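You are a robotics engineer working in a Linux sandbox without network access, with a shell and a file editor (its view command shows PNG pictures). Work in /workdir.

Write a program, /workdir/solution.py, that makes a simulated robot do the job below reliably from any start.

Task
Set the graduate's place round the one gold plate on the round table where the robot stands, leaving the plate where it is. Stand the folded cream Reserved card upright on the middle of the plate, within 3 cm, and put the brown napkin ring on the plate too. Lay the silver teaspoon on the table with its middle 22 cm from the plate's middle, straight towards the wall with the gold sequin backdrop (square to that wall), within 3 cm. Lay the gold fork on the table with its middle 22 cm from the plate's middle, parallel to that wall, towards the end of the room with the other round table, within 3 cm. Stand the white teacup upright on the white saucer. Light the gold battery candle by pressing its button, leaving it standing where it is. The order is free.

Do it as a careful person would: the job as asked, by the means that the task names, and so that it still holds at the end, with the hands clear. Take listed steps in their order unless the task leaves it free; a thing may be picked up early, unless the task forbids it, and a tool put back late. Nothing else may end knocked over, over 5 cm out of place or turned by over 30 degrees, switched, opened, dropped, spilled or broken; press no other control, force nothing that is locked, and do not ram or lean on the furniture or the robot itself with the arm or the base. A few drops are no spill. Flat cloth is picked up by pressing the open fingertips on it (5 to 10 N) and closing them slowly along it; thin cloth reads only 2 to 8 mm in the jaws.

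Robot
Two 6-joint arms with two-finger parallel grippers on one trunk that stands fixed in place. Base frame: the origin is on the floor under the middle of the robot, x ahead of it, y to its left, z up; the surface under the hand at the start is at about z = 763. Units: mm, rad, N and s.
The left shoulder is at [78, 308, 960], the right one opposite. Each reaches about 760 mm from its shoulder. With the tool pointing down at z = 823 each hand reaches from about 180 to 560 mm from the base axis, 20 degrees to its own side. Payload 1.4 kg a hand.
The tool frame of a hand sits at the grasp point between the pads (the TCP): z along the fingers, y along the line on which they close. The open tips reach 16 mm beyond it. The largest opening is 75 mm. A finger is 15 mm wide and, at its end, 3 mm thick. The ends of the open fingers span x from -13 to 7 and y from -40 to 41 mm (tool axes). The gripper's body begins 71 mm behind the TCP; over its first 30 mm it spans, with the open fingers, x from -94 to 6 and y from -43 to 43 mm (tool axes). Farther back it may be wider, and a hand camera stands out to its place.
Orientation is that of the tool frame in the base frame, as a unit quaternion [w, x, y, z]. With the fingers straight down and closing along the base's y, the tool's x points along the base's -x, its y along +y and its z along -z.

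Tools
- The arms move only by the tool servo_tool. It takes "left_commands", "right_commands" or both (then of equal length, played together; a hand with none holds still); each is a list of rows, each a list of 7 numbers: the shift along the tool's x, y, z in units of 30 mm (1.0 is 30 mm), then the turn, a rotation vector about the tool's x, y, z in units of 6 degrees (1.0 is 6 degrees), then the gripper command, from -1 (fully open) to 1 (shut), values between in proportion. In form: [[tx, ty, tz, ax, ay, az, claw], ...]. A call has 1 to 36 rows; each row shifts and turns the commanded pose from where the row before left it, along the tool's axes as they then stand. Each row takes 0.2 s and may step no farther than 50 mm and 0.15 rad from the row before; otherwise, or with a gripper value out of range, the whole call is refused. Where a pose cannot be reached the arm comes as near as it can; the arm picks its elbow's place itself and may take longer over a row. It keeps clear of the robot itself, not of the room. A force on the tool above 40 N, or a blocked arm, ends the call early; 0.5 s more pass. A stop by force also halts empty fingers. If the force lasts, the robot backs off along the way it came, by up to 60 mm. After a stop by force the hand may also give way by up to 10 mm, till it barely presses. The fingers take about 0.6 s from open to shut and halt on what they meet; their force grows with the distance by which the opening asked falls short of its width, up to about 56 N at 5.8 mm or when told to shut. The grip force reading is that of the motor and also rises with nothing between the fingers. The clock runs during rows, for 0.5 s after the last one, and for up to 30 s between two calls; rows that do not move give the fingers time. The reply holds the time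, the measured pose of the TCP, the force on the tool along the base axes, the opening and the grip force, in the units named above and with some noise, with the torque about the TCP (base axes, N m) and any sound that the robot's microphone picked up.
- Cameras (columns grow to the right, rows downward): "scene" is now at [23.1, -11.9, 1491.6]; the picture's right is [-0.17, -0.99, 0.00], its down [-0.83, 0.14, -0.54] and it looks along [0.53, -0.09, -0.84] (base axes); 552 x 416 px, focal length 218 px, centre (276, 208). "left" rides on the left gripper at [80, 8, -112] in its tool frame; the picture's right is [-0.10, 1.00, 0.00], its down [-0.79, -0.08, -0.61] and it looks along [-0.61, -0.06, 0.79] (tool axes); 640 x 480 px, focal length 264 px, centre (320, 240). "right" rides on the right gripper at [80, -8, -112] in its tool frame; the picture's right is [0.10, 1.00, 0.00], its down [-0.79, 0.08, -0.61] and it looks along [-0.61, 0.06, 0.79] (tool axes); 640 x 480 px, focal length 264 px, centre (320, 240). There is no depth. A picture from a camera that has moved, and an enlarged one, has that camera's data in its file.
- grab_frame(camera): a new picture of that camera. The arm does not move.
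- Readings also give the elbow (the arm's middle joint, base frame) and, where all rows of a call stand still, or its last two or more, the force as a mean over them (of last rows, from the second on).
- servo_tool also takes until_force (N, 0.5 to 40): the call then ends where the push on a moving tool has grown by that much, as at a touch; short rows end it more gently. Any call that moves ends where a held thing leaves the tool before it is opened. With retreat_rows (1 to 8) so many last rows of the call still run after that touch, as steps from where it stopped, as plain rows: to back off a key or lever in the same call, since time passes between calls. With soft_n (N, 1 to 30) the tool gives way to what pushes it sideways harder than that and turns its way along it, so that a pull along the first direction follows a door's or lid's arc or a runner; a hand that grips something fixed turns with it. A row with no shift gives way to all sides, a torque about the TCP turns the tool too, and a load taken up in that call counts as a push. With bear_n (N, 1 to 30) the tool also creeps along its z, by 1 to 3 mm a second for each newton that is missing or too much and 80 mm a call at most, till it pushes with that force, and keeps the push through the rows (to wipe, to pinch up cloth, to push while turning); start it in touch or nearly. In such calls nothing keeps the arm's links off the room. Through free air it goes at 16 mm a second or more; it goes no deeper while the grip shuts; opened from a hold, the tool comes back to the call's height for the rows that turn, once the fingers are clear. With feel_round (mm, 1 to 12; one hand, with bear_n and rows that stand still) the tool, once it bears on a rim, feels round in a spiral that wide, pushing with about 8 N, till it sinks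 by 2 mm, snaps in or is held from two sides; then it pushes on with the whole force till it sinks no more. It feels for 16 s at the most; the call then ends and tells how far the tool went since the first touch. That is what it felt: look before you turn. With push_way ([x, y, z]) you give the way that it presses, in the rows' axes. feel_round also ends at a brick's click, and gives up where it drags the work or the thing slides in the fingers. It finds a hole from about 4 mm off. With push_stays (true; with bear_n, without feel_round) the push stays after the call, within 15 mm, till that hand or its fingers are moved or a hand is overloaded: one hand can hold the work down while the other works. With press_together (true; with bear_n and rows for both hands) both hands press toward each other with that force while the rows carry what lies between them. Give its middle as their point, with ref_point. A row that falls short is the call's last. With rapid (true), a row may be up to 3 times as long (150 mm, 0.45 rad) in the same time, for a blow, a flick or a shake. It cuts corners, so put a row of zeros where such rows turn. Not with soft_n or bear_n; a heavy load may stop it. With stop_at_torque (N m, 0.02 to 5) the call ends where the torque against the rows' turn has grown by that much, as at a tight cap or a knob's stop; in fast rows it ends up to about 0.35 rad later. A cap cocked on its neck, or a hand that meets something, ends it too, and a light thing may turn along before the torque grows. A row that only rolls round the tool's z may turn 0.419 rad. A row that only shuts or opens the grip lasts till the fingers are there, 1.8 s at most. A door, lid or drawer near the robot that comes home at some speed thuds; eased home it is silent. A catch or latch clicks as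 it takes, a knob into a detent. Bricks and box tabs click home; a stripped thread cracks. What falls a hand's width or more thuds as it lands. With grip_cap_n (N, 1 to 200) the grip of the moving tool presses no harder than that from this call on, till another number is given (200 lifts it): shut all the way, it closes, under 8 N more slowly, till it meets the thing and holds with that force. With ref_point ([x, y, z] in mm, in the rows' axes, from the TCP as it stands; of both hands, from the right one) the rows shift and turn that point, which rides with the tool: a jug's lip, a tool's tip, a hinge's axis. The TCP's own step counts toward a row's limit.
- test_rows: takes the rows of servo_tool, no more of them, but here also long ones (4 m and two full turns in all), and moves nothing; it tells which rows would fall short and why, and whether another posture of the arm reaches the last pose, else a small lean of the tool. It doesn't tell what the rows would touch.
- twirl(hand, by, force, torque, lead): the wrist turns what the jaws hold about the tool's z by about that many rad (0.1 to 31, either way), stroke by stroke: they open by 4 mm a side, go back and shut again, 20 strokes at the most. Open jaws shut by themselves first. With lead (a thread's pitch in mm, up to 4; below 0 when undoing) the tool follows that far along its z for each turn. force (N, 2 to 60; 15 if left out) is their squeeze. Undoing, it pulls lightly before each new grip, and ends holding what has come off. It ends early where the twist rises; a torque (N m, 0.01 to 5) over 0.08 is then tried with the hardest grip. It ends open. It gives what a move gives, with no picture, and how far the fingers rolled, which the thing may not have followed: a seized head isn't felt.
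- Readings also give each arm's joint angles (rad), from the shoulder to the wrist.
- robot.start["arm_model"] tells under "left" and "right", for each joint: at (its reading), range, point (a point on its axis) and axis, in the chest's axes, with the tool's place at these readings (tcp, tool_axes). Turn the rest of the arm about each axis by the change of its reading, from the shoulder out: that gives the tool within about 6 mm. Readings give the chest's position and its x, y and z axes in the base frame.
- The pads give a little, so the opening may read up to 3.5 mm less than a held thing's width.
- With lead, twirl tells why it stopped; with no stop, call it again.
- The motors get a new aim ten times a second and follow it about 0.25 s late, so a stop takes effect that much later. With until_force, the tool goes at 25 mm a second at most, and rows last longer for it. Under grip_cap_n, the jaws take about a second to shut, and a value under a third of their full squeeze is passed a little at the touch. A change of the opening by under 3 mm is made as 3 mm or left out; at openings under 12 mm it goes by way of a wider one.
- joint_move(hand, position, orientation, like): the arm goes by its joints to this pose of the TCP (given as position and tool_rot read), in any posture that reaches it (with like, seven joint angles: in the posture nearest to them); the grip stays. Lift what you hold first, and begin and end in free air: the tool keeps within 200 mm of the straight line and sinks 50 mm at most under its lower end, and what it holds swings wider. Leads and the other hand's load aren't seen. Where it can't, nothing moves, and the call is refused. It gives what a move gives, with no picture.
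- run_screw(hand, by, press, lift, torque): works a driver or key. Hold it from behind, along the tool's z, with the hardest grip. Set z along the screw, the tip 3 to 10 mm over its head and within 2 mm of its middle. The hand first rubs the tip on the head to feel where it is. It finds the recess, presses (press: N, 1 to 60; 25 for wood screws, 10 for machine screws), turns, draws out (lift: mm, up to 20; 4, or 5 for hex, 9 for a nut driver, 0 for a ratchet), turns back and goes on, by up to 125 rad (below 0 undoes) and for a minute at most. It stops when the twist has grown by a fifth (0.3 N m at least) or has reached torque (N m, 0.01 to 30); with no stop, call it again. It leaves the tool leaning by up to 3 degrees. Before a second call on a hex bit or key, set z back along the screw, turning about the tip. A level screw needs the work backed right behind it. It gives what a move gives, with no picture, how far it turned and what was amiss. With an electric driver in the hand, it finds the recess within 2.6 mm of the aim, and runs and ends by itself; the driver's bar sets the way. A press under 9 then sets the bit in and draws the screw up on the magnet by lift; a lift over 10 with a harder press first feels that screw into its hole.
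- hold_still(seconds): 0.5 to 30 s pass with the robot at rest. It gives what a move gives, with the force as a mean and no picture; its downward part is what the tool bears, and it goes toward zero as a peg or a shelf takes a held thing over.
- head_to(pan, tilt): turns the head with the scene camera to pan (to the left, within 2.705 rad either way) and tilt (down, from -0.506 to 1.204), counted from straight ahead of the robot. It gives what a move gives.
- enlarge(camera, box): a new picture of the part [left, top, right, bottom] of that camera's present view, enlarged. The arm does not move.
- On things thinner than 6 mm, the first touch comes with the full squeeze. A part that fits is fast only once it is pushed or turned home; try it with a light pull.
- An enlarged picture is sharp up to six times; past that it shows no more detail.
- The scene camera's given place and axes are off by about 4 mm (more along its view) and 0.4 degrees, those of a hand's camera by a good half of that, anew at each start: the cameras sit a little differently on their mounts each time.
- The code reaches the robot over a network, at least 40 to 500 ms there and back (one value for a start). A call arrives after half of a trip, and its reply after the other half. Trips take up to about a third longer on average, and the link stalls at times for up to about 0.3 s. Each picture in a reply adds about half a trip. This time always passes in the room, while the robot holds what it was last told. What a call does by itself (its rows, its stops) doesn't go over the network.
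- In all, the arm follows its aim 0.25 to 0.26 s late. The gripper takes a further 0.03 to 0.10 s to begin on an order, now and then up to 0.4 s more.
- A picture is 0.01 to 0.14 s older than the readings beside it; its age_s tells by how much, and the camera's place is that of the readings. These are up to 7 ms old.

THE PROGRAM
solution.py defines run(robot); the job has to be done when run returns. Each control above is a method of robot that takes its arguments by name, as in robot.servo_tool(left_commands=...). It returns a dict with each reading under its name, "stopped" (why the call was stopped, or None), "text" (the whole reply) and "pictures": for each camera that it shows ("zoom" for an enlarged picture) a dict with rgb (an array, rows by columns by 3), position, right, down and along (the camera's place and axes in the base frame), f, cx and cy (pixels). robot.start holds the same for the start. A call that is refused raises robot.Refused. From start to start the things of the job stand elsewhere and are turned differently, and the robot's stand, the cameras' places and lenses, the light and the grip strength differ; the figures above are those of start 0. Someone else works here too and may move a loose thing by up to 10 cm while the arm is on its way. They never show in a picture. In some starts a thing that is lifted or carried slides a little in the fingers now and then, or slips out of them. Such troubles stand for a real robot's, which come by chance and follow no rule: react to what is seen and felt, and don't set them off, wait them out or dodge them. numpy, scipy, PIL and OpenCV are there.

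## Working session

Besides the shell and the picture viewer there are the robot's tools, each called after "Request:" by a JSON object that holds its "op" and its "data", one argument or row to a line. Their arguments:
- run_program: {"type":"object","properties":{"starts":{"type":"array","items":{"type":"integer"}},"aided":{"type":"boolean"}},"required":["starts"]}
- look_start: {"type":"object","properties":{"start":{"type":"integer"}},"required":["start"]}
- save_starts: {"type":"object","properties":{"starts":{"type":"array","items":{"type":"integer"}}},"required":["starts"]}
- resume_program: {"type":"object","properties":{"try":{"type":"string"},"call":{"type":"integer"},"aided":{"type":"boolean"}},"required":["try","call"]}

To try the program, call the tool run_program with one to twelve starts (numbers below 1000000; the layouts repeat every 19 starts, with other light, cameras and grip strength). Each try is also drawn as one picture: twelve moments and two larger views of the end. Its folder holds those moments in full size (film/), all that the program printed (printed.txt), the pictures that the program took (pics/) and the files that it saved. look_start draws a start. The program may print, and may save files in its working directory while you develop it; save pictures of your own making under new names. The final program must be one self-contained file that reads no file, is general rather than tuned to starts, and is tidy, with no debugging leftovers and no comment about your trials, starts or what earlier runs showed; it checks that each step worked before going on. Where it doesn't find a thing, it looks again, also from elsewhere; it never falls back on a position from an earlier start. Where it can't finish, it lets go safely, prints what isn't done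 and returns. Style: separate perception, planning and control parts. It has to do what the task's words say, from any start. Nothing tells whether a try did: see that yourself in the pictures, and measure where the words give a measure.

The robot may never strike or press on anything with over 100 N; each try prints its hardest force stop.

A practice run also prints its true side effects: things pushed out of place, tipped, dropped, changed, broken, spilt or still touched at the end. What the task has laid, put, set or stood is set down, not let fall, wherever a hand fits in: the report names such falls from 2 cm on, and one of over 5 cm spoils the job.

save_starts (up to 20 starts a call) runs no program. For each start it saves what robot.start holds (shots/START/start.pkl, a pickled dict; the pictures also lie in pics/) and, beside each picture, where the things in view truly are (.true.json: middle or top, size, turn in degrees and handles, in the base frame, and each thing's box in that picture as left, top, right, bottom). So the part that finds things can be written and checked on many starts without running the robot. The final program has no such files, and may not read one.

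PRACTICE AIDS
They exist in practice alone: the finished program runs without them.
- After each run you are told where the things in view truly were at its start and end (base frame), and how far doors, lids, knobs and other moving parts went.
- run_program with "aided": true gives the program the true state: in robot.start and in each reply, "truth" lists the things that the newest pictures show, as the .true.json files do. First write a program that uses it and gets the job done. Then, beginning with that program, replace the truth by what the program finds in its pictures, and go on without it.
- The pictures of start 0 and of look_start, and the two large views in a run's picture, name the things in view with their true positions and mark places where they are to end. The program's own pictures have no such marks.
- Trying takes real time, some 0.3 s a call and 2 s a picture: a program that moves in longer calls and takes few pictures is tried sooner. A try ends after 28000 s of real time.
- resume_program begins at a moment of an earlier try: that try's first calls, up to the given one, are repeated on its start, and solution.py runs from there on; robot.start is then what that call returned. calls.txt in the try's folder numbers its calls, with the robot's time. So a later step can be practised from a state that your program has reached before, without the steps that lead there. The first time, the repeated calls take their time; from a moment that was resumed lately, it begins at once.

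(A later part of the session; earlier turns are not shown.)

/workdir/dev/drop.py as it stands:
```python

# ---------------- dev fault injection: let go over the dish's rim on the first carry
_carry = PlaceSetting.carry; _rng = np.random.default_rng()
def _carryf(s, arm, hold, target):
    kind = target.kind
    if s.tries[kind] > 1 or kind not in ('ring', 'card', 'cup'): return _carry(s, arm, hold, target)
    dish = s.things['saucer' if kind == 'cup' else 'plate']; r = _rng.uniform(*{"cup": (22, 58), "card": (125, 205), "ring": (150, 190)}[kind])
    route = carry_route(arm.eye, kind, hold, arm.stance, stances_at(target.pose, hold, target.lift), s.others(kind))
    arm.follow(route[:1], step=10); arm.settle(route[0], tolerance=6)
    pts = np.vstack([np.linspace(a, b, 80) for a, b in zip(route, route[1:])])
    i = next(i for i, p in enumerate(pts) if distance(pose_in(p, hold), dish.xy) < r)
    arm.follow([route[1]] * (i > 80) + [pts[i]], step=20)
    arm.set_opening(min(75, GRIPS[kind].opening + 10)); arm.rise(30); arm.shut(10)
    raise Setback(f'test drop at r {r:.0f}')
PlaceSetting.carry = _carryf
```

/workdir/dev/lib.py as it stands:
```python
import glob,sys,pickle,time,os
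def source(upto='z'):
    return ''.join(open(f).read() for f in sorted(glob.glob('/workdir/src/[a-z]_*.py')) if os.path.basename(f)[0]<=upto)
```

```bash
cd /workdir; ls; wc -l src/*; cat dev/build.py; ls runs | tail -15
```

```text
dev
pics
runs
shots
solution.py
src
start0
   50 src/a_head.py
  150 src/b_shapes.py
  103 src/c_kinematics.py
  334 src/d_see.py
   55 src/e_room.py
  237 src/f_handeye.py
  247 src/g_plan.py
  159 src/h_control.py
  213 src/i_job.py
 1548 total
import sys
from lib import source
s=source()
if 'final' not in sys.argv: s+=open('/workdir/dev/wrap.py').read()
if 'drop' in sys.argv: s+=open('/workdir/dev/drop.py').read()
compile(s,'solution.py','exec');open('/workdir/solution.py','w').write(s);print(len(s.split('\n')),'lines')
022_start54
023_start54
024_start38
025_start65
025_start66
025_start67
025_start68
025_start69
025_start70
025_start71
025_start72
025_start73
025_start74
025_start75
025_start76
```

```bash
cd /workdir; cat src/a_head.py src/b_shapes.py src/c_kinematics.py
```

```text
"""Sets the graduate's place round the gold plate.

Parts: shapes (what the things and the hand look like), kinematics (the arms' joints), perception
(finding things in pictures), planning (grasps, goals and routes), control (moving the arms) and the job.
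Lengths are in mm and angles in rad. A thing's pose is (x, y, yaw). A hand's stance is
(x, y, z, yaw, lean, cant): the place of its fingertips, where it heads, how far the fingers
lean forward and how far the jaws are canted sideways.
"""
from collections import Counter
from dataclasses import dataclass, field, replace
from functools import cache, partial

import cv2
import numpy as np
from scipy.ndimage import map_coordinates
from scipy.optimize import least_squares
from scipy.spatial.transform import Rotation

TABLE = 763.0
DEG = np.pi / 180


def heading(angle):
    return np.stack([np.cos(angle), np.sin(angle)], -1)


def bearing(vector):
    return np.arctan2(vector[..., 1], vector[..., 0])


def wrapped(angle, period=2 * np.pi):
    return (angle + period / 2) % period - period / 2


def distance(a, b):
    return np.linalg.norm(np.asarray(a)[..., :2] - np.asarray(b)[..., :2], axis=-1)


def dot(a, b):
    return (a * b).sum(-1)


def ramp(value, zero, one):
    return np.clip((value - zero) / (one - zero), 0, 1)


def turn(rotvec):
    return Rotation.from_rotvec(rotvec).as_matrix()


# ======================================================================== shapes

def rounds(*rings, count=36):
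    """Points on level circles, each given as (radius, height)."""
    around = heading(np.arange(count) * 2 * np.pi / count)
    return np.vstack([np.c_[radius * around, np.full(count, height)] for radius, height in rings])


def strip(stations):
    """Quadrilaterals along x, through stations given as (x, y, half width, height)."""
    return [np.array([[x, y + side * half, z] for x, y, half, z in pair for side in (-1, 1)])
            for pair in zip(stations, stations[1:])]


def block(xs, ys, zs):
    return np.array([[x, y, z] for x in xs for y in ys for z in zs], float)


def densely(parts, spacing):
    """Points about `spacing` apart that fill the lines between each part's corners."""
    points = []
    for part in parts:
        steps = int(np.ptp(part, axis=0).max() / spacing) + 2
        points += [part, np.linspace(part[:, None], part[None], steps).reshape(-1, 3)]
    points = np.vstack(points)
    return points[np.unique(np.round(points / spacing), axis=0, return_index=True)[1]]


@dataclass
class Outline:
    """Convex parts whose joint silhouette stands out in one tone of a picture."""
    tone: str
    band: float
    parts: list


@dataclass
class Shape:
    """Outlines to find a thing by, and upright walls that enclose it.

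    A wall (half length, radius, half thickness, height) runs at its radius round a stretch of the thing's x axis.
    """
    outlines: list
    walls: list = field(default_factory=list)
    period: float = 0.0
    least_score: float = 0.45

    @property
    def points(self):
        return np.vstack([part for outline in self.outlines for part in outline.parts])


CUTLERY = ('fork', 'spoon')
PORTABLE = ('card', 'ring', *CUTLERY, 'cup')
FLOORS = {'table': 0.0, 'plate': 4.0, 'saucer': 6.0}
# The height of a dish's surface by the distance from its middle.
DISH_PROFILES = {'plate': ((100, 115, 166), (FLOORS['plate'], 11, 17)), 'saucer': ((26, 75), (FLOORS['saucer'], 20))}
PLATE_RADIUS, CUP_WALL_SLOPE = 165.5, 7 * DEG
BUTTON_OFFSET, BUTTON_HEIGHT = 19.0, 98.0

FORK_BODY = [(-93, 0, 2, 1.5), (-90, 0, 6.5, 1.5), (-82, 0, 9.5, 2), (-42, 0, 7.2, 7), (-7, 0, 4, 11),
             (12, 0, 3.3, 12), (22, 0, 5.7, 9), (34, 0, 11, 4), (42, 0, 12.3, 2), (54, 0, 12.3, 3)]
FORK_TINES = [[(54, 10 * k, 2.2, 3), (74, 9.8 * k, 1.6, 8.5), (93, 9.5 * k, 0.6, 16)]
              for k in (-1, -1 / 3, 1 / 3, 1)]
SPOON_BODY = [(-70, 0, 2, 2), (-66, 0, 4.5, 2), (-42, 0, 4.6, 4), (-4, 0, 3, 10), (24, 0, 2, 13),
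              (29, 0, 9, 11.5), (37, 0, 13.3, 10.5), (47, 0, 14.5, 10), (58, 0, 12, 10.5),
              (66, 0, 7, 11.5), (70, 0, 2, 12)]
CUP_HANDLE = np.array([[45, 0, 50], [54, 0, 52], [62, 0, 48], [65, 0, 39], [61, 0, 29], [50, 0, 22], [36, 0, 18.0]])
CARD_FACES = [np.array([[x, y, z] for x in (-45, 45) for y, z in ((side * 22.5, 0), (0, 56))])
              for side in (-1, 1)]

SHAPES = {
    'plate': Shape([Outline('gold', 12, [rounds((PLATE_RADIUS, 17), count=90)])],
                   [(0, 142, 25, 18), (0, 112, 12, 11)], 0, 0.3),
    'candle': Shape([Outline('gold', 8, [rounds((37.2, 2), (37.2, 96), (34.5, 100))])],
                    [(0, 0, 38, 100), (0, 0, 8, 124)]),
    'card': Shape([Outline('cream', 6, CARD_FACES)], [(34, 0, 24, 19), (38, 0, 16, 38), (43, 0, 8, 56)], np.pi, 0.58),
    'ring': Shape([Outline('brown', 6, [rounds((22.6, 0.5), (22.6, 27.5))])], [(0, 0, 23, 28)]),
    'fork': Shape([Outline('brass', 5, sum(map(strip, [FORK_BODY] + FORK_TINES), []))],
                  [(83, 0, 12, 16)], 2 * np.pi),
    'spoon': Shape([Outline('steel', 4, strip(SPOON_BODY))], [(57, 0, 14, 14)], 2 * np.pi, 0.35),
    'saucer': Shape([Outline('china', 8, [rounds((75, 19), count=60)])], [(0, 0, 75, 20)]),
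    'cup': Shape([Outline('china', 8, [rounds((42.8, 61), (40.5, 37), (32, 17), (20, 0))]),
                  Outline('shade', 3, [rounds((40, 61))])], [(0, 0, 44, 62), (0, 0, 69, 56)], 0, 0.3),
    'flame': Shape([], [(0, 0, 5, 124)]),
    'button': Shape([Outline('shine', 2.5, [rounds((7.3, BUTTON_HEIGHT), count=20)])], [], 0, 0.25),
}


@cache
def thing_points(kind):
    return densely(SHAPES[kind].outlines[0].parts + ([CUP_HANDLE] if kind == 'cup' else []), 12)


@dataclass
class Thing:
    """A thing at its pose, standing `lift` above the table. With no score it is only believed to be there."""
    kind: str
    pose: np.ndarray
    lift: float = 0.0
    score: float = 0.0
    tilt: np.ndarray = field(default_factory=lambda: np.eye(3))

    @property
    def shape(self):
        return SHAPES[self.kind]

    @property
    def xy(self):
        return self.pose[:2]

    def at(self, pose, **changes):
        return replace(self, pose=np.array(pose, float), **changes)

    def placed(self, points):
        """Points of the thing's own frame, in the base frame."""
        cos, sin = heading(self.pose[2])
        axes = self.tilt @ np.array([[cos, -sin, 0], [sin, cos, 0], [0, 0, 1]])
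        return points @ axes.T + [*self.xy, TABLE + self.lift]

    def resting_on(self, dish):
        """The thing, lifted and tilted as far as the dish reaches under it."""
        points = self.placed(thing_points(self.kind))
        heights = np.interp(distance(points, dish.xy), *DISH_PROFILES[dish.kind], right=0)
        if not heights.any():
            return self
        outward = bearing(self.xy - dish.xy)
        slopes = np.linspace(-0.4, 0.4, 41)
        levers = (points[:, :2] - self.xy) @ heading(outward)
        lifts = (TABLE + heights - points[:, 2] - slopes[:, None] * levers).max(1)
        slope = slopes[lifts.argmin()]
        return replace(self, lift=max(lifts.min(), 0), tilt=turn(np.r_[slope * heading(outward - np.pi / 2), 0]))


TIP = np.array([6.0, 0.0, 16.0])
WRIST_PARTS = [block((-94, 7), (-46, 46), (-101, -50)), block((-74, -14), (-30, 30), (-185, -101))]
CAMERA_PARTS = [block((-14, 75), (-12, 12), (-125, -115)),
                np.array([[x, y, z] for x, z in ((100, -120), (86, -104), (72, -118), (83, -134))
                          for y in (-20, 20)], float)]
OPEN_FINGER_EDGES = np.array([[[-27.7, 37.5, -15], [-11.5, 37.5, 8]], [[7, 39.6, 12], [7, 41.8, 0]],
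                              [[7, 42.5, -8], [7, 51.7, -32]]])


def finger_parts(opening):
    """The two fingers in the tool frame."""
    profile = ((7, 16, 2.5), (-4, 16, 2.5), (-46, -32, 15), (-46, -52, 24), (7, -52, 24))
    return [np.array([[x, side * (opening / 2 + depth), z] for x, z, thick in profile for depth in (0, thick)])
            for side in (-1, 1)]


# ======================================================================== kinematics

def tool_axes(stance):
    """The tool's axes, as columns, for one stance or an array of them."""
    angles = stance[..., [3, 5, 4]] * [1, 1, -1]
    return Rotation.from_euler('ZXY', angles).as_matrix() * [-1, 1, -1]


@dataclass
class Pose:
    """The place of the fingertips and the tool's axes."""
    tip: np.ndarray
    axes: np.ndarray

    @staticmethod
    def of(stance):
        return Pose(stance[..., :3], tool_axes(stance))

    @staticmethod
    def read(reply, hand):
        axes = Rotation.from_quat(np.roll(reply[hand + '_tool_rot'], -1)).as_matrix()
        return Pose(reply[hand + '_position'] + axes @ TIP, axes)

    @property
    def stance(self):
        yaw, cant, pitch = Rotation.from_matrix(self.axes * [-1, 1, -1]).as_euler('ZXY')
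        return np.r_[self.tip, yaw, -pitch, cant]

    @property
    def tcp(self):
        return self.tip - self.axes @ TIP

    def placed(self, points):
        """Points of the tool frame, in the base frame."""
        return self.tip[..., None, :] + (points - TIP) @ np.swapaxes(self.axes, -1, -2)

    def moved(self, change):
        """The pose turned by change[:3] about the fingertips and shifted by change[3:]."""
        return Pose(self.tip + change[..., 3:], turn(change[..., :3]) @ self.axes)


def pointing(swing, pitch):
    """The unit vector at a bearing and at an angle from straight up."""
    return np.stack([np.cos(swing) * np.sin(pitch), np.sin(swing) * np.sin(pitch), np.cos(pitch) + 0 * swing], -1)


class Linkage:
    """The six joints of one arm, in closed form, for single poses or arrays of them."""
    SHOULDER, UPPER_ARM, FOREARM, ELBOW_KINK, WRIST_LINK = 20.0, 264.0, 252.2, 0.24, 74.0
    LONGEST_SPAN = UPPER_ARM + FOREARM - 0.85
    WRIST = np.array([-44.0, 0.0, -166.0]) - TIP
    LOWEST = np.array([-2.6, -1.54, ELBOW_KINK, -1.536, -1.536, -2.06])
    HIGHEST = np.array([2.6, 2.06, 3.05, 1.536, 1.536, 2.06])
    MARGIN_SCALE = np.array([1, 1, 0.35, 1, 1, 1])

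    def __init__(self, side):
        self.side = side
        self.foot = np.array([60.0, 300.0 * side, 960.0])

    def angles(self, pose):
        """The joint angles for the pose; one that is too far away gets the arm stretched towards it."""
        wrist, along = pose.tip + pose.axes @ self.WRIST, pose.axes[..., 2]
        swing = bearing(wrist - self.foot)
        out, across = pointing(swing, np.pi / 2), pointing(swing + np.pi / 2, np.pi / 2)
        link = np.arctan2(dot(along, out), along[..., 2]) % (2 * np.pi)
        chord = wrist - self.WRIST_LINK * pointing(swing, link) - self.foot - self.SHOULDER * out
        span = np.minimum(np.linalg.norm(chord, axis=-1), self.LONGEST_SPAN)
        pitch = np.arctan2(dot(chord, out), chord[..., 2])

        def corner(near, far):
            return np.arccos(np.clip((near ** 2 + span ** 2 - far ** 2) / (2 * near * span), -1, 1))

        upper = pitch - corner(self.UPPER_ARM, self.FOREARM)
        fore = pitch + corner(self.FOREARM, self.UPPER_ARM) + self.ELBOW_KINK
        fifth = pointing(swing, link + np.pi / 2)
        return np.stack([swing, upper, fore - upper, link - fore, np.arcsin(dot(along, across)),
                         np.arctan2(dot(fifth, pose.axes[..., 1]), dot(fifth, pose.axes[..., 0]))], -1)

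    def chain(self, angles):
        """The hand's pose, and the 6 x 6 matrix of how each joint turns and shifts the fingertips."""
        swing, upper, bend, dip, tilt, roll = np.moveaxis(angles, -1, 0)
        link, across = upper + bend + dip, pointing(swing + np.pi / 2, np.pi / 2)
        shoulder = self.foot + self.SHOULDER * pointing(swing, np.pi / 2)
        elbow = shoulder + self.UPPER_ARM * pointing(swing, upper)
        fourth = elbow + self.FOREARM * pointing(swing, upper + bend - self.ELBOW_KINK)
        wrist = fourth + self.WRIST_LINK * pointing(swing, link)
        along = pointing(swing, link) * np.cos(tilt)[..., None] + across * np.sin(tilt)[..., None]
        fifth = pointing(swing, link + np.pi / 2)
        back = fifth * np.cos(roll)[..., None] - np.cross(along, fifth) * np.sin(roll)[..., None]
        axes = np.stack([back, np.cross(along, back), along], -1)
        tip = wrist - axes @ self.WRIST
        hinges = np.stack([pointing(swing, 0.0), across, across, across, -fifth, -along], -2)
        levers = tip[..., None, :] - np.stack(np.broadcast_arrays(self.foot, shoulder, elbow, fourth, wrist, wrist), -2)
        return Pose(tip, axes), np.swapaxes(np.concatenate([hinges, np.cross(hinges, levers)], -1), -1, -2)

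    def margin(self, angles):
        """How far the tightest joint stays from its limit, or the elbow from being stretched."""
        return (np.minimum(angles - self.LOWEST, self.HIGHEST - angles) * self.MARGIN_SCALE).min(-1)

    def limited(self, angles):
        return np.clip(angles, self.LOWEST + 0.04 / self.MARGIN_SCALE, self.HIGHEST - 0.02)
```

```bash
cd /workdir; cat src/d_see.py
```

```text
# ======================================================================== perception

@dataclass
class Camera:
    """A pinhole camera; the columns of `axes` are the picture's right, its down and the view."""
    position: np.ndarray
    axes: np.ndarray
    focal: float
    centre: np.ndarray

    @staticmethod
    def of(picture):
        axes = np.column_stack([picture['right'], picture['down'], picture['along']])
        return Camera(np.array(picture['position'], float), Rotation.from_matrix(axes).as_matrix(),
                      picture['f'], np.array([picture['cx'], picture['cy']]))

    def depth(self, points):
        return (points - self.position) @ self.axes[:, 2]

    def project(self, points):
        local = (points - self.position) @ self.axes
        return self.centre + self.focal * local[..., :2] / np.maximum(local[..., 2:], 1.0)

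    def rays(self, pixels):
        return ((pixels - self.centre) / self.focal) @ self.axes[:, :2].T + self.axes[:, 2]

    def on_level(self, pixels, z):
        rays = self.rays(pixels)
        return self.position + rays * (z - self.position[2]) / rays[..., 2:]

    def sees_worktop(self, size):
        """Which pixels look at the table's level near the robot."""
        rays = self.rays(np.indices(size)[::-1].transpose(1, 2, 0) + 0.5)
        places = self.position[:2] + rays[..., :2] * (TABLE - self.position[2]) / np.minimum(rays[..., 2:], -1e-3)
        return (abs(places) < (1400, 720)).all(-1)

    def moved(self, error, pivot):
        """The camera turned by error[:3] about the pivot and shifted by error[3:]."""
        rotation = turn(error[:3])
        return Camera(pivot + rotation @ (self.position - pivot) + error[3:], rotation @ self.axes,
                      self.focal, self.centre)


def blurred(image, sigma):
    return cv2.GaussianBlur(image, (0, 0), sigma)


def disc(radius):
    return cv2.getStructuringElement(cv2.MORPH_ELLIPSE, (2 * radius + 1,) * 2)


def silhouette(polygons, size):
    """A mask of the convex hulls of the given sets of pixels."""
    mask = np.zeros(size, np.uint8)
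    for pixels in polygons:
        hull = cv2.convexHull(np.round(np.clip(pixels - 0.5, -2e4, 2e4) * 8).astype(np.int32))
        cv2.fillConvexPoly(mask, hull, 1, shift=3)
    return mask


def sample(image, pixels, outside=np.nan):
    return map_coordinates(image, [pixels[..., 1] - 0.5, pixels[..., 0] - 0.5], order=1, cval=outside)


class View:
    """A picture as log brightness, warmth (red over blue) and yellowness, all counted from the cloth."""

    def __init__(self, picture):
        self.camera = Camera.of(picture)
        rgb = picture['rgb'].astype(np.float32)
        logs = np.log(blurred(rgb, 0.6) + 4)
        light, warmth, yellowness = logs.mean(2), logs @ np.float32([1, 0, -1]), logs @ np.float32([-1, 2, -1])
        glare = blurred(rgb.max(2), 1.0) > 248
        usable = ~glare & self.camera.sees_worktop(light.shape)
        usable = usable if usable.mean() > 0.1 else ~glare
        bright = usable & (light > np.percentile(light[usable], 45))
        values = blurred(warmth, 1.5)[bright]
        cloth = np.percentile(values, 15)
        for _ in range(8):
            alike = abs(values - cloth) < 0.015
            cloth = values[alike].mean()
        self.light = light - np.median(light[bright][alike])
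        self.yellowness = yellowness - np.median(yellowness[bright][alike])
        self.warmth = warmth - cloth
        self.warmth[glare & (self.warmth < max(0.0, -cloth) + 0.05)] = 0
        self.size = light.shape
        self.hidden = np.zeros(self.size, bool)
        self.tones = {}

    def hide(self, polygons, margin):
        self.hidden |= cv2.dilate(silhouette(polygons, self.size), disc(margin)) > 0

    def tone(self, name, scale):
        """How much each pixel looks like the named material, 0 to 1; scale is in pixels a mm."""
        key = name, round(np.log(scale) * 4)
        if key not in self.tones:
            self.tones[key] = self._tone(name, scale).astype(np.float32)
        return self.tones[key]

    def _tone(self, name, scale):
        light, warmth = self.light, self.warmth
        if name == 'gold':
            return ramp(warmth, 0.05, 0.7)
        if name == 'brass':
            return ramp(warmth, 0.04, 0.4)
        if name == 'cream':
            return ramp(warmth, 0.04, 0.2) * ramp(warmth, 0.7, 0.4) * ramp(light, 0.3, 0.1)
        if name == 'brown':
            dark = ramp(np.exp(light), 0.85, 0.4)
            return dark * ramp(cv2.dilate(warmth, disc(2)), 0.03, 0.2) * ramp(self.yellowness, 0.2, 0.03)
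        if name == 'china':
            coloured = cv2.dilate(blurred(warmth, 1.0), disc(2))
            return ramp(blurred(warmth, 1.2), 0.008, 0.042) * ramp(coloured, 0.2, 0.12) * ramp(light, -1.0, -0.7)
        if name == 'steel':
            reach = max(2, round(16 * scale))
            darker = cv2.morphologyEx(np.minimum(light, 0.03), cv2.MORPH_BLACKHAT, disc(reach))
            darker = cv2.morphologyEx(darker, cv2.MORPH_CLOSE, disc(max(1, round(2 * scale))))
            return ramp(darker, 0.1, 0.55) * ramp(warmth, 0.45, 0.25)
        contrast = light - blurred(light, 4 * scale)
        return ramp(contrast, -0.08, 0.08) if name == 'shine' else ramp(contrast, 0.08, -0.08)


def middle_and_scale(camera, thing):
    middle = thing.placed(thing.shape.points).mean(0)
    return middle, camera.focal / max(camera.depth(middle), 30.0)


def match(view, camera, thing, span):
    """The best fit of the thing's outlines among shifts by up to `span` mm, as a scored Thing."""
    middle, scale = middle_and_scale(camera, thing)
    placed = [[thing.placed(part) for part in outline.parts] for outline in thing.shape.outlines]
    points = np.vstack(sum(placed, []))
    if camera.depth(points).min() < 25:
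        return replace(thing, score=0.0)
    pixels = camera.project(points)
    corners = camera.project(middle + block((-span, span), (-span, span), (0,))) - camera.project(middle)
    reach = np.clip(np.ceil(abs(corners).max(0)), 1, 110).astype(int)
    pad = int(max(outline.band for outline in thing.shape.outlines) * scale) + 3
    low, high = np.floor(pixels.min(0)).astype(int) - pad, np.ceil(pixels.max(0)).astype(int) + pad
    first, last = np.maximum(low - reach, 0), np.minimum(high + reach, view.size[::-1])
    if (last <= first).any() or (high - low).max() > 1200:
        return replace(thing, score=0.0)
    window = np.s_[first[1]:last[1], first[0]:last[0]]
    before, after = first - (low - reach), high + reach - last
    scores = 0
    for outline, parts in zip(thing.shape.outlines, placed):
        inside = silhouette([camera.project(part) - low for part in parts], tuple(high - low)[::-1])
        band = disc(max(2, round(outline.band * scale)))
        inner, outer = inside - cv2.erode(inside, band), cv2.dilate(inside, band) - inside
        template = (inner / max(inner.sum(), 1) - outer / max(outer.sum(), 1)).astype(np.float32)
        patch = np.where(view.hidden[window], 0.25, view.tone(outline.tone, scale)[window]) - 0.25
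        patch = np.pad(patch.astype(np.float32), ((before[1], after[1]), (before[0], after[0])))
        scores = scores + cv2.matchTemplate(patch, template, cv2.TM_CCORR) / len(placed)
    _, score, _, best = cv2.minMaxLoc(scores)
    xy = thing.xy + (camera.on_level(camera.project(middle) + best - reach, middle[2]) - middle)[:2]
    return thing.at([*xy, thing.pose[2]], score=score)


def best_of(things):
    return max(things, key=lambda thing: thing.score)


def match_near(view, camera, thing, span, twist):
    """Like match, also over turns by up to `twist`."""
    turns = np.linspace(-twist, twist, 2 * int(twist / (3 * DEG)) + 1) if thing.shape.period else [0.0]
    return best_of(match(view, camera, thing.at(thing.pose + [0, 0, angle]), span) for angle in turns)


def sag_of(view, camera, thing):
    """How much lower than expected a held thing hangs."""
    return max(range(0, 21, 2), key=lambda sag: match(view, camera, replace(thing, lift=thing.lift - sag), 4).score)


def match_over(view, kind, places, span, allowed):
    """The best allowed fit at any yaw, within `span` of any of the places."""
    camera, shape = view.camera, SHAPES[kind]
    yaws = np.arange(0, shape.period, 6 * DEG) if shape.period else [0.0]
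    found = [Thing(kind, np.zeros(3))]
    for place in places:
        middle, _ = middle_and_scale(camera, Thing(kind, np.r_[place, 0]))
        pixel = camera.project(middle)
        if (pixel > -40).all() and (pixel < np.add(view.size[::-1], 40)).all():
            fits = (match(view, camera, Thing(kind, np.r_[place, yaw]), span) for yaw in yaws)
            found.append(best_of([found[0], *filter(allowed, fits)]))
    leaders = sorted(found, key=lambda thing: -thing.score)[:3]
    finer = (match_near(view, camera, thing, 12, 6 * DEG) for thing in leaders if thing.score > 0)
    return best_of([found[0], *filter(allowed, finer)])


def contour(camera, thing, outline, spacing=4.0):
    """Points on the silhouette, in the thing's frame, with their outward normals in the picture."""
    points, normals, owners, hulls = [], [], [], []
    for part in outline.parts:
        part = part[camera.depth(thing.placed(part)) > 25]
        if len(part) < 3:
            continue
        pixels = camera.project(thing.placed(part))
        order = cv2.convexHull(pixels.astype(np.float32), returnPoints=False)[:, 0]
        following = np.roll(order, -1)
        sides = pixels[following] - pixels[order]
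        lengths = np.linalg.norm(sides, axis=1) + 1e-9
        outward = np.c_[sides[:, 1], -sides[:, 0]] / lengths[:, None]
        ends = np.r_[0, np.cumsum(np.minimum(lengths, 400))]
        along = np.interp(np.arange(spacing / 2, ends[-1], spacing), ends, np.arange(len(ends)))
        side, share = along.astype(int), (along % 1)[:, None]
        points.append(part[order[side]] * (1 - share) + part[following[side]] * share)
        normals.append(outward[side])
        owners.append(np.full(len(side), len(hulls)))
        hulls.append((outward, (outward * pixels[order]).sum(1)))
    if not points:
        return np.zeros((0, 3)), np.zeros((0, 2))
    points, normals, owners = map(np.concatenate, (points, normals, owners))
    beside = camera.project(thing.placed(points)) + 0.7 * normals
    free = np.ones(len(points), bool)
    for index, (outward, offsets) in enumerate(hulls):
        free &= (owners == index) | (beside @ outward.T > offsets).any(1)
    return points[free], normals[free]


def in_sight(view, camera, thing):
    """For points along the thing's contour, whether they should show in the view."""
    points, _ = contour(camera, thing, thing.shape.outlines[0])
    if not len(points) or middle_and_scale(camera, thing)[1] < 0.55:
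        return np.zeros(1, bool)
    return sample(view.hidden.astype(np.float32), camera.project(thing.placed(points)), 1) < 0.5


def steepest_drop(image, pixels, normals, reach):
    """Where the image falls most along each normal, and by how much (NaN where out of sight)."""
    steps = np.arange(-reach - 1.5, reach + 1.6, 0.5)
    profile = sample(image, pixels[:, None] + steps[:, None] * normals[:, None])
    drop, offsets = profile[:, :-6] - profile[:, 6:], steps[3:-3]
    unseen, drop = np.isnan(drop[:, len(offsets) // 2]), np.nan_to_num(drop)
    peak = (drop * (1 - 0.3 * abs(offsets) / reach)).argmax(1)
    height = drop[np.arange(len(peak)), peak]
    weights = np.maximum(drop - 0.6 * height[:, None], 0) * (abs(offsets - offsets[peak, None]) <= 2)
    offset = weights @ offsets / (weights.sum(1) + 1e-9)
    return pixels + offset[:, None] * normals, np.where(unseen, np.nan, height)


def edges(view, camera, thing, reach):
    """Contour points, their normals and the edge pixels found for them; none if most are missing."""
    _, scale = middle_and_scale(camera, thing)
    results = []
    for outline in thing.shape.outlines:
        points, normals = contour(camera, thing, outline)
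        image = np.where(view.hidden, np.nan, view.tone(outline.tone, scale))
        results.append((points, normals, *steepest_drop(image, camera.project(thing.placed(points)), normals, reach)))
    points, normals, found, height = map(np.concatenate, zip(*results))
    good = height > 0.25
    good &= good.sum() > 0.3 * np.isfinite(height).sum()
    return points[good], normals[good], found[good]


@dataclass
class Doubt:
    """What is known of a camera's error about a pivot: its mean and covariance."""
    pivot: np.ndarray
    mean: np.ndarray
    covariance: np.ndarray


def fit(view, things, priors, reaches, doubt=None):
    """Fits the things' poses, and the camera's error if in doubt, to the edges in the view.

    Each prior is (pose, spread in mm). Returns the things, the camera's doubt after the fit
    and, for each thing, how many edge points agree with it.
    """
    doubt = doubt or Doubt(np.zeros(3), np.zeros(6), np.eye(6) * 1e-12)
    root = np.linalg.cholesky(doubt.covariance)
    centres = np.array([pose for pose, _ in priors])
    spreads = np.array([[spread, spread, spread / 50] for _, spread in priors])
    poses = np.array([thing.pose for thing in things])
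    state = np.r_[np.zeros(6), ((poses - centres) / spreads).ravel()]

    def unpack(state):
        camera = view.camera.moved(doubt.mean + root @ state[:6], doubt.pivot)
        return camera, [thing.at(pose) for thing, pose in zip(things, centres + state[6:].reshape(-1, 3) * spreads)]

    def misses(state):
        camera, placed = unpack(state)
        return [((camera.project(thing.placed(points)) - pixels) * normals).sum(1)
                for thing, (points, normals, pixels) in zip(placed, seen)]

    def residuals(state):
        miss = np.concatenate(misses(state))
        return np.r_[np.sign(miss) * slack * np.sqrt(np.log1p((miss / slack) ** 2)) / (1.5 * slack), state]

    for reach in reaches:
        camera, placed = unpack(state)
        slack = max(0.8, reach / 6)
        seen = [edges(view, camera, thing, min(reach, 6) if thing.score else reach) for thing in placed]
        solution = least_squares(residuals, state, max_nfev=12)
        state = solution.x
    covariance = root @ np.linalg.inv(solution.jac.T @ solution.jac)[:6, :6] @ root.T
    agreeing = [int((abs(miss) < 1.5).sum()) for miss in misses(state)]
    return unpack(state)[1], Doubt(doubt.pivot, doubt.mean + root @ state[:6], covariance), agreeing


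def sharpened(view, thing):
    """The thing with its pose fitted to the edges in a view from a trusted camera."""
    return fit(view, [thing], [(thing.pose, 15.0)], (5, 3, 2))[0][0]


def with_handle(view, cup):
    """The cup, turned so that its yaw points to its handle."""
    project = view.camera.project
    body = cv2.dilate(silhouette([project(cup.placed(cup.shape.points))], view.size), disc(2)).astype(np.float32)
    china = view.tone('china', middle_and_scale(view.camera, cup)[1])
    line = densely([CUP_HANDLE[index:index + 2] for index in range(len(CUP_HANDLE) - 1)], 2)

    def evidence(cup):
        pixels = project(cup.placed(line))
        beside = np.maximum(*(sample(china, project(cup.placed(line * [1.1, 0, 1] + [0, side, 0])), 0)
                              for side in (-12, 12)))
        shows = 1 - sample(body, pixels, 1)
        return shows @ (sample(china, pixels, 0) - 0.5 * beside - 0.15) / np.sqrt(shows.sum() + 1)

    return max((cup.at([*cup.xy, yaw]) for yaw in np.arange(-np.pi, np.pi, 4 * DEG)), key=evidence)


def with_button(view, candle):
    """The candle, turned so that its yaw points to its button, or None if that does not show."""
    button = best_of(match(view, view.camera, Thing('button', np.r_[candle.xy + BUTTON_OFFSET * heading(yaw), 0]), 2.5)
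                     for yaw in np.arange(-np.pi, np.pi, 12 * DEG))
    return candle.at([*candle.xy, bearing(button.xy - candle.xy)]) if button.score > button.shape.least_score else None


def is_lit(view, candle):
    """Whether the candle's flame is brighter than the cloth."""
    flame = view.camera.project(candle.placed(block((-2, 0, 2), (-2, 0, 2), (106, 110, 114))))
    return np.median(sample(view.light, flame, -1)) > 0.02
```

```bash
cd /workdir; cat src/e_room.py src/f_handeye.py
```

```text
def long_axis(pictures):
    """The direction, modulo a half turn, of the room's longest level lines (lights and rails)."""
    angles, weights = [], []
    for picture in pictures:
        segments = cv2.createLineSegmentDetector().detect(cv2.cvtColor(picture['rgb'], cv2.COLOR_RGB2GRAY))[0]
        if segments is None:
            continue
        rays = Camera.of(picture).rays(segments.reshape(-1, 2, 2) + 0.5)
        rays /= np.linalg.norm(rays, axis=2, keepdims=True)
        normals = np.cross(rays[:, 0], rays[:, 1])
        normals = normals[abs(normals[:, 2]) > 0.3 * np.linalg.norm(normals, axis=1)]
        angles.append(bearing(normals) + np.pi / 2)
        weights.append((normals[:, :2] ** 2).sum(1))
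    angles, weights = np.concatenate(angles), np.concatenate(weights)
    misses = wrapped(angles[None] - angles[:, None], np.pi)
    votes = weights * (abs(misses) < 2.5 * DEG)
    best = votes.sum(1).argmax()
    return angles[best] + np.average(misses[best], weights=votes[best])


def backdrop_bearing(views):
    """Where most of the gold at about eye height lies, or None."""
    bearings = []
    for view in views:
        rows, columns = np.nonzero(view.warmth > 0.7)
        rays = view.camera.rays(np.c_[columns, rows] + 0.5)
        slope = rays[:, 2] / np.linalg.norm(rays[:, :2], axis=1)
        bearings.append(bearing(rays[(slope > -0.25) & (slope < 0)]))
    bearings = np.concatenate(bearings)
    return bearing(heading(bearings).sum(0)) if len(bearings) > 300 else None


def other_table_bearing(views, axis, radius=750.0):
    """Where, towards either end of the room, a distant round top at table height stands out best, or None."""
    around = heading(axis + np.r_[-30:31, 150:211] * DEG)
    places = np.vstack([np.c_[away * around, np.full(len(around), TABLE)] for away in np.arange(2200, 7000, 100)])
    inner, outer = rounds((0.45 * radius, 0), (0.85 * radius, 0), count=16), rounds((1.25 * radius, 0), count=24)
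    scores = np.zeros(len(places))
    for view in views:
        inside, outside = (sample(view.light, view.camera.project(places[:, None] + ring)) for ring in (inner, outer))
        contrast = np.percentile(inside, 25, axis=1) - np.percentile(outside, 70, axis=1)
        scores = np.fmax(scores, contrast * (view.camera.depth(places) > 1500))
    return bearing(places[scores.argmax()]) if scores.max() > 0.14 else None


def room_directions(pictures):
    """Bearings square to the backdrop's wall and along it to the other table, or None."""
    views, axis = [View(picture) for picture in pictures], long_axis(pictures)
    backdrop, other_table = backdrop_bearing(views), other_table_bearing(views, axis)
    if backdrop is None or other_table is None:
        return None
    return (backdrop + wrapped(axis + np.pi / 2 - backdrop, np.pi),
            other_table + wrapped(axis - other_table, np.pi))


class HandEye:
    """Learns from a hand camera's pictures how far the hand truly lies from where it is read.

    The error is a turn about the fingertips and a shift. It is modelled as joint errors that vary
    smoothly with posture, an error of the survey's frame, and a part that fades with distance.
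    """
    WAVES = ((1.5, 1.2 * DEG), (4.0, 0.25 * DEG))
    JOINT_SPREAD = 2.0 * DEG
    FRAME_SPREAD = np.repeat([0.4 * DEG, 6.0], 3)
    LOCAL_SPREAD = np.repeat([0.4 * DEG, 2.0], 3)
    NOISE = np.diag(np.repeat([0.15 * DEG, 0.8], 3) ** 2)

    def __init__(self, linkage):
        count = 6 * (3 + 2 * len(self.WAVES))
        self.linkage, self.foot = linkage, linkage.foot[:2]
        self.weights, self.covariance = np.zeros(count), np.eye(count)
        self.last_look = np.zeros(3)
        self.mounts = []

    def kept(self, pose):
        """How much of each weight still holds at this distance from the last look."""
        fade = np.exp(-np.linalg.norm(pose.tip - self.last_look, axis=-1) / 300)
        return np.where(np.arange(len(self.weights)) < len(self.weights) - 6, 1.0, fade[..., None])

    def features(self, pose):
        angles = self.linkage.angles(pose)
        joints = self.linkage.chain(angles)[1]
        waves = [spread * joints * wave(rate * angles)[..., None, :]
                 for rate, spread in self.WAVES for wave in (np.sin, np.cos)]
        fixed = [np.broadcast_to(np.diag(spread), joints.shape) for spread in (self.FRAME_SPREAD, self.LOCAL_SPREAD)]
        return np.concatenate([self.JOINT_SPREAD * joints, *waves, *fixed], -1)

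    def error(self, reading):
        return dot(self.features(reading), (self.weights * self.kept(reading))[..., None, :])

    def true_pose(self, reading):
        return reading.moved(self.error(reading))

    def angles_for(self, stances):
        """The joint angles that the arm must read for the hand to be truly at each stance."""
        reading = pose = Pose.of(stances)
        for _ in range(3):
            reading = pose.moved(-self.error(reading))
        return self.linkage.angles(reading)

    def margin(self, stances):
        return self.linkage.margin(self.angles_for(stances))

    def doubt(self, reading):
        kept, features = self.kept(reading), self.features(reading)
        self.weights = self.weights * kept
        self.covariance = self.covariance * np.outer(kept, kept) + np.diag(1 - kept ** 2)
        self.last_look = reading.tip
        return Doubt(reading.tip, features @ self.weights, features @ self.covariance @ features.T + self.NOISE)

    def learn(self, reading, before, after):
        gain = self.covariance @ self.features(reading).T @ np.linalg.inv(before.covariance)
        self.weights = self.weights + gain @ (after.mean - before.mean)
        self.covariance = self.covariance - gain @ (before.covariance - after.covariance) @ gain.T

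    def sight_fingers(self, view, reading):
        """Notes from the open fingers' edges how the camera sits on its mount."""
        ends = np.concatenate([OPEN_FINGER_EDGES, (OPEN_FINGER_EDGES * [1, -1, 1])[:, ::-1]])
        points = reading.placed(np.linspace(ends[:, 0], ends[:, 1], 10, axis=1).reshape(-1, 3))
        sides = np.diff(view.camera.project(reading.placed(ends.reshape(-1, 3))), axis=0)[::2]
        normals = np.repeat(heading(bearing(sides) - np.pi / 2), 10, axis=0)
        darkness, mount = -np.minimum(np.exp(view.light), 1), np.zeros(3)

        def pixels(mount):
            return view.camera.project(points - reading.axes @ mount)

        for reach in (14, 7, 3):
            found, height = steepest_drop(darkness, pixels(mount), normals, reach)
            good = height > 0.15
            if good.mean() < 0.6:
                return
            mount = least_squares(lambda mount: dot(pixels(mount) - found, normals)[good], mount, loss='cauchy').x
        self.mounts.append(mount)

    def view(self, picture, reading, opening, held_points=None):
        """The picture as a View from the camera's true mount, with the hand and its load hidden."""
        view = View(picture)
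        if opening > 74:
            self.sight_fingers(view, reading)
        if self.mounts:
            view.camera.position += reading.axes @ np.median(self.mounts, axis=0)
        parts = finger_parts(opening) + [block((-94, 7), (-70, 70), (-70, -62))]
        parts += [] if held_points is None else [held_points]
        view.hide([view.camera.project(reading.placed(part)) for part in parts], 6)
        view.hidden[335:] = True
        return view

    def observe(self, view, reading, things):
        """Updates the error from the things in view; returns those that were seen, as they lie now."""
        doubt = self.doubt(reading)
        camera = view.camera.moved(doubt.mean, doubt.pivot)
        turn_spread, shift_spread = np.sqrt(np.diag(doubt.covariance).reshape(2, 3).sum(1))
        found, priors = [], []
        for thing in things:
            shown = in_sight(view, camera, thing)
            away = np.linalg.norm(middle_and_scale(camera, thing)[0] - camera.position)
            slack = 6 + 2 * (shift_spread + turn_spread * away)
            if thing.kind == 'plate' and shown.sum() > 30 and turn_spread < 2.5 * DEG:
                found.append(Thing(thing.kind, thing.pose))
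                priors.append((thing.pose, 1.5))
            elif shown.mean() > (0.3 if thing.kind == 'saucer' else 0.45):
                best = match_near(view, camera, thing, 10 + slack, 9 * DEG)
                if best.score > 0.8 * shown.mean() * thing.shape.least_score:
                    found.append(best)
                    priors.append((thing.pose, 3.0 if distance(best.xy, thing.xy) < slack else 15.0))
        if not found:
            return {}
        fitted, after, agreeing = fit(view, found, priors, (16, 10, 6, 4, 3), doubt)
        self.learn(reading, doubt, after)
        return {thing.kind: thing for thing, count in zip(fitted, agreeing) if count >= 12}


class Survey:
    """What the head camera knows of the things on the table."""
    KINDS = ('plate', 'candle', 'saucer', 'card', 'ring', 'fork', 'cup', 'spoon')
    HEAD_POSES = ((-0.25, 0.95), (0.3, 0.85), (-0.75, 0.85))
    HALVES = (((200, -250), (900, -250), (900, 480), (330, 480)), ((200, 0), (900, 0), (850, -800), (300, -800)))
    PLACES = np.array([[x, y] for x in range(260, 900, 130) for y in range(-760, 500, 130)], float)

    def __init__(self, robot):
        self.robot = robot
        self.things = {}
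        self.head = self.camera = self.size = None

    def aim(self, pan, tilt):
        """Turns the head and returns its picture."""
        self.robot.head_to(pan=pan, tilt=tilt)
        self.robot.hold_still(seconds=0.5)
        picture = self.robot.grab_frame(camera='scene')['pictures']['scene']
        self.head, self.camera, self.size = (pan, tilt), Camera.of(picture), np.array(picture['rgb'].shape[1::-1])
        return picture

    def zoom(self, points):
        """An enlarged picture that covers the points."""
        pixels = self.camera.project(points)
        half = self.size * np.clip((np.ptp(pixels, axis=0) / self.size).max(), 1 / 6, 1) / 2
        centre = np.clip((pixels.min(0) + pixels.max(0)) / 2, half, self.size - half)
        box = np.round(np.r_[centre - half, centre + half]).astype(int).tolist()
        return self.robot.enlarge(camera='scene', box=box)['pictures']['zoom']

    def close_up(self, thing):
        """A View of the thing and of enough cloth around it to judge colours by."""
        on_plate = thing.lift and 'plate' in self.things and distance(thing.xy, self.things['plate'].xy) < PLATE_RADIUS
        subject = self.things['plate'] if on_plate else thing
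        return View(self.zoom(subject.placed(np.vstack([subject.shape.points * [1.25, 1.25, 1], np.zeros(3)]))))

    def room(self):
        """The directions to the backdrop's wall and along it, or None."""
        pictures = []
        for pans in ((1.3, 0.65, 0.0, -0.65, -1.3), (-1.95, -2.65, 2.65, 1.95)):
            pictures += [self.aim(pan, 0.0) for pan in pans]
            directions = room_directions(pictures)
            if directions:
                return directions
        return None

    def standing_at(self, kind, pose):
        """A thing at this pose, on whatever lies under it."""
        thing = Thing(kind, pose)
        options = [thing.resting_on(self.things[dish]) for dish in DISH_PROFILES
                   if kind in PORTABLE and dish in self.things]
        return max(options, key=lambda option: option.lift, default=thing)

    def confirmed(self, candidate):
        """The candidate as a close-up shows it, or None if that does not bear it out."""
        kind = candidate.kind
        candidate = self.standing_at(kind, candidate.pose)
        view = self.close_up(candidate)
        thing = best_of(match_near(view, view.camera, candidate.at(candidate.pose + [0, 0, flip]), 16, 9 * DEG)
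                        for flip in ((0, np.pi) if candidate.shape.period > np.pi else (0,)))
        for _ in range(2 if thing.lift else 0):
            thing = match_near(view, view.camera, self.standing_at(kind, thing.pose), 12, 3 * DEG)
        if thing.score < thing.shape.least_score:
            return None
        thing = sharpened(view, thing)
        if kind == 'cup':
            return thing.at([*thing.xy, candidate.pose[2]]) if thing.lift else with_handle(view, thing)
        return with_button(view, thing) if kind == 'candle' else thing

    def find(self, kind, overviews):
        """The thing, looked for where it is expected and then all over the table, or None."""
        known, least, refuted = self.things.get(kind), SHAPES[kind].least_score, []
        near = [best_of(match_near(view, view.camera, known, 40, 21 * DEG) for view in overviews)] if known else []
        if known and known.score and near[0].score > 0.5 * least and distance(near[0].xy, known.xy) < 5:
            return known

        def allowed(thing):
            return (thing.xy[0] > 200 and distance(abs(thing.xy), (60, 300)) < 820
                    and all(distance(thing.xy, other.xy) > 25 for other in refuted))

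        for _ in range(4):
            candidates = list(filter(allowed, near))
            if not candidates or candidates[0].score < 0.8 * least:
                candidates += [match_over(view, kind, self.PLACES, 70, allowed) for view in overviews]
            candidate = best_of(candidates)
            if candidate.score < 0.4 * least:
                return None
            thing = self.confirmed(candidate)
            if thing:
                return thing
            refuted.append(candidate)
        return None

    def update(self):
        """Finds all the things anew, from further head poses if need be; those it cannot find lose their score."""
        missing = list(self.KINDS)
        for head in self.HEAD_POSES:
            if self.head != head:
                self.aim(*head)
            overviews = [View(self.zoom(np.c_[corners, np.full(4, TABLE)])) for corners in self.HALVES]
            for kind in self.KINDS:
                thing = self.find(kind, overviews) if kind in missing else None
                if thing:
                    self.things[kind] = thing
                    missing.remove(kind)
                if kind not in missing and kind not in FLOORS:
                    for view in overviews:
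                        view.hide([view.camera.project(self.things[kind].placed(part))
                                   for part in SHAPES[kind].outlines[0].parts], 1)
            if not missing:
                break
        for kind in set(missing) & set(self.things):
            self.things[kind].score = 0

    def knows(self, *kinds):
        return all(kind in self.things and self.things[kind].score > 0 for kind in kinds)

    def candle_is_lit(self):
        view = self.close_up(self.things['candle'])
        return is_lit(view, match_near(view, view.camera, self.things['candle'], 16, 0))
```

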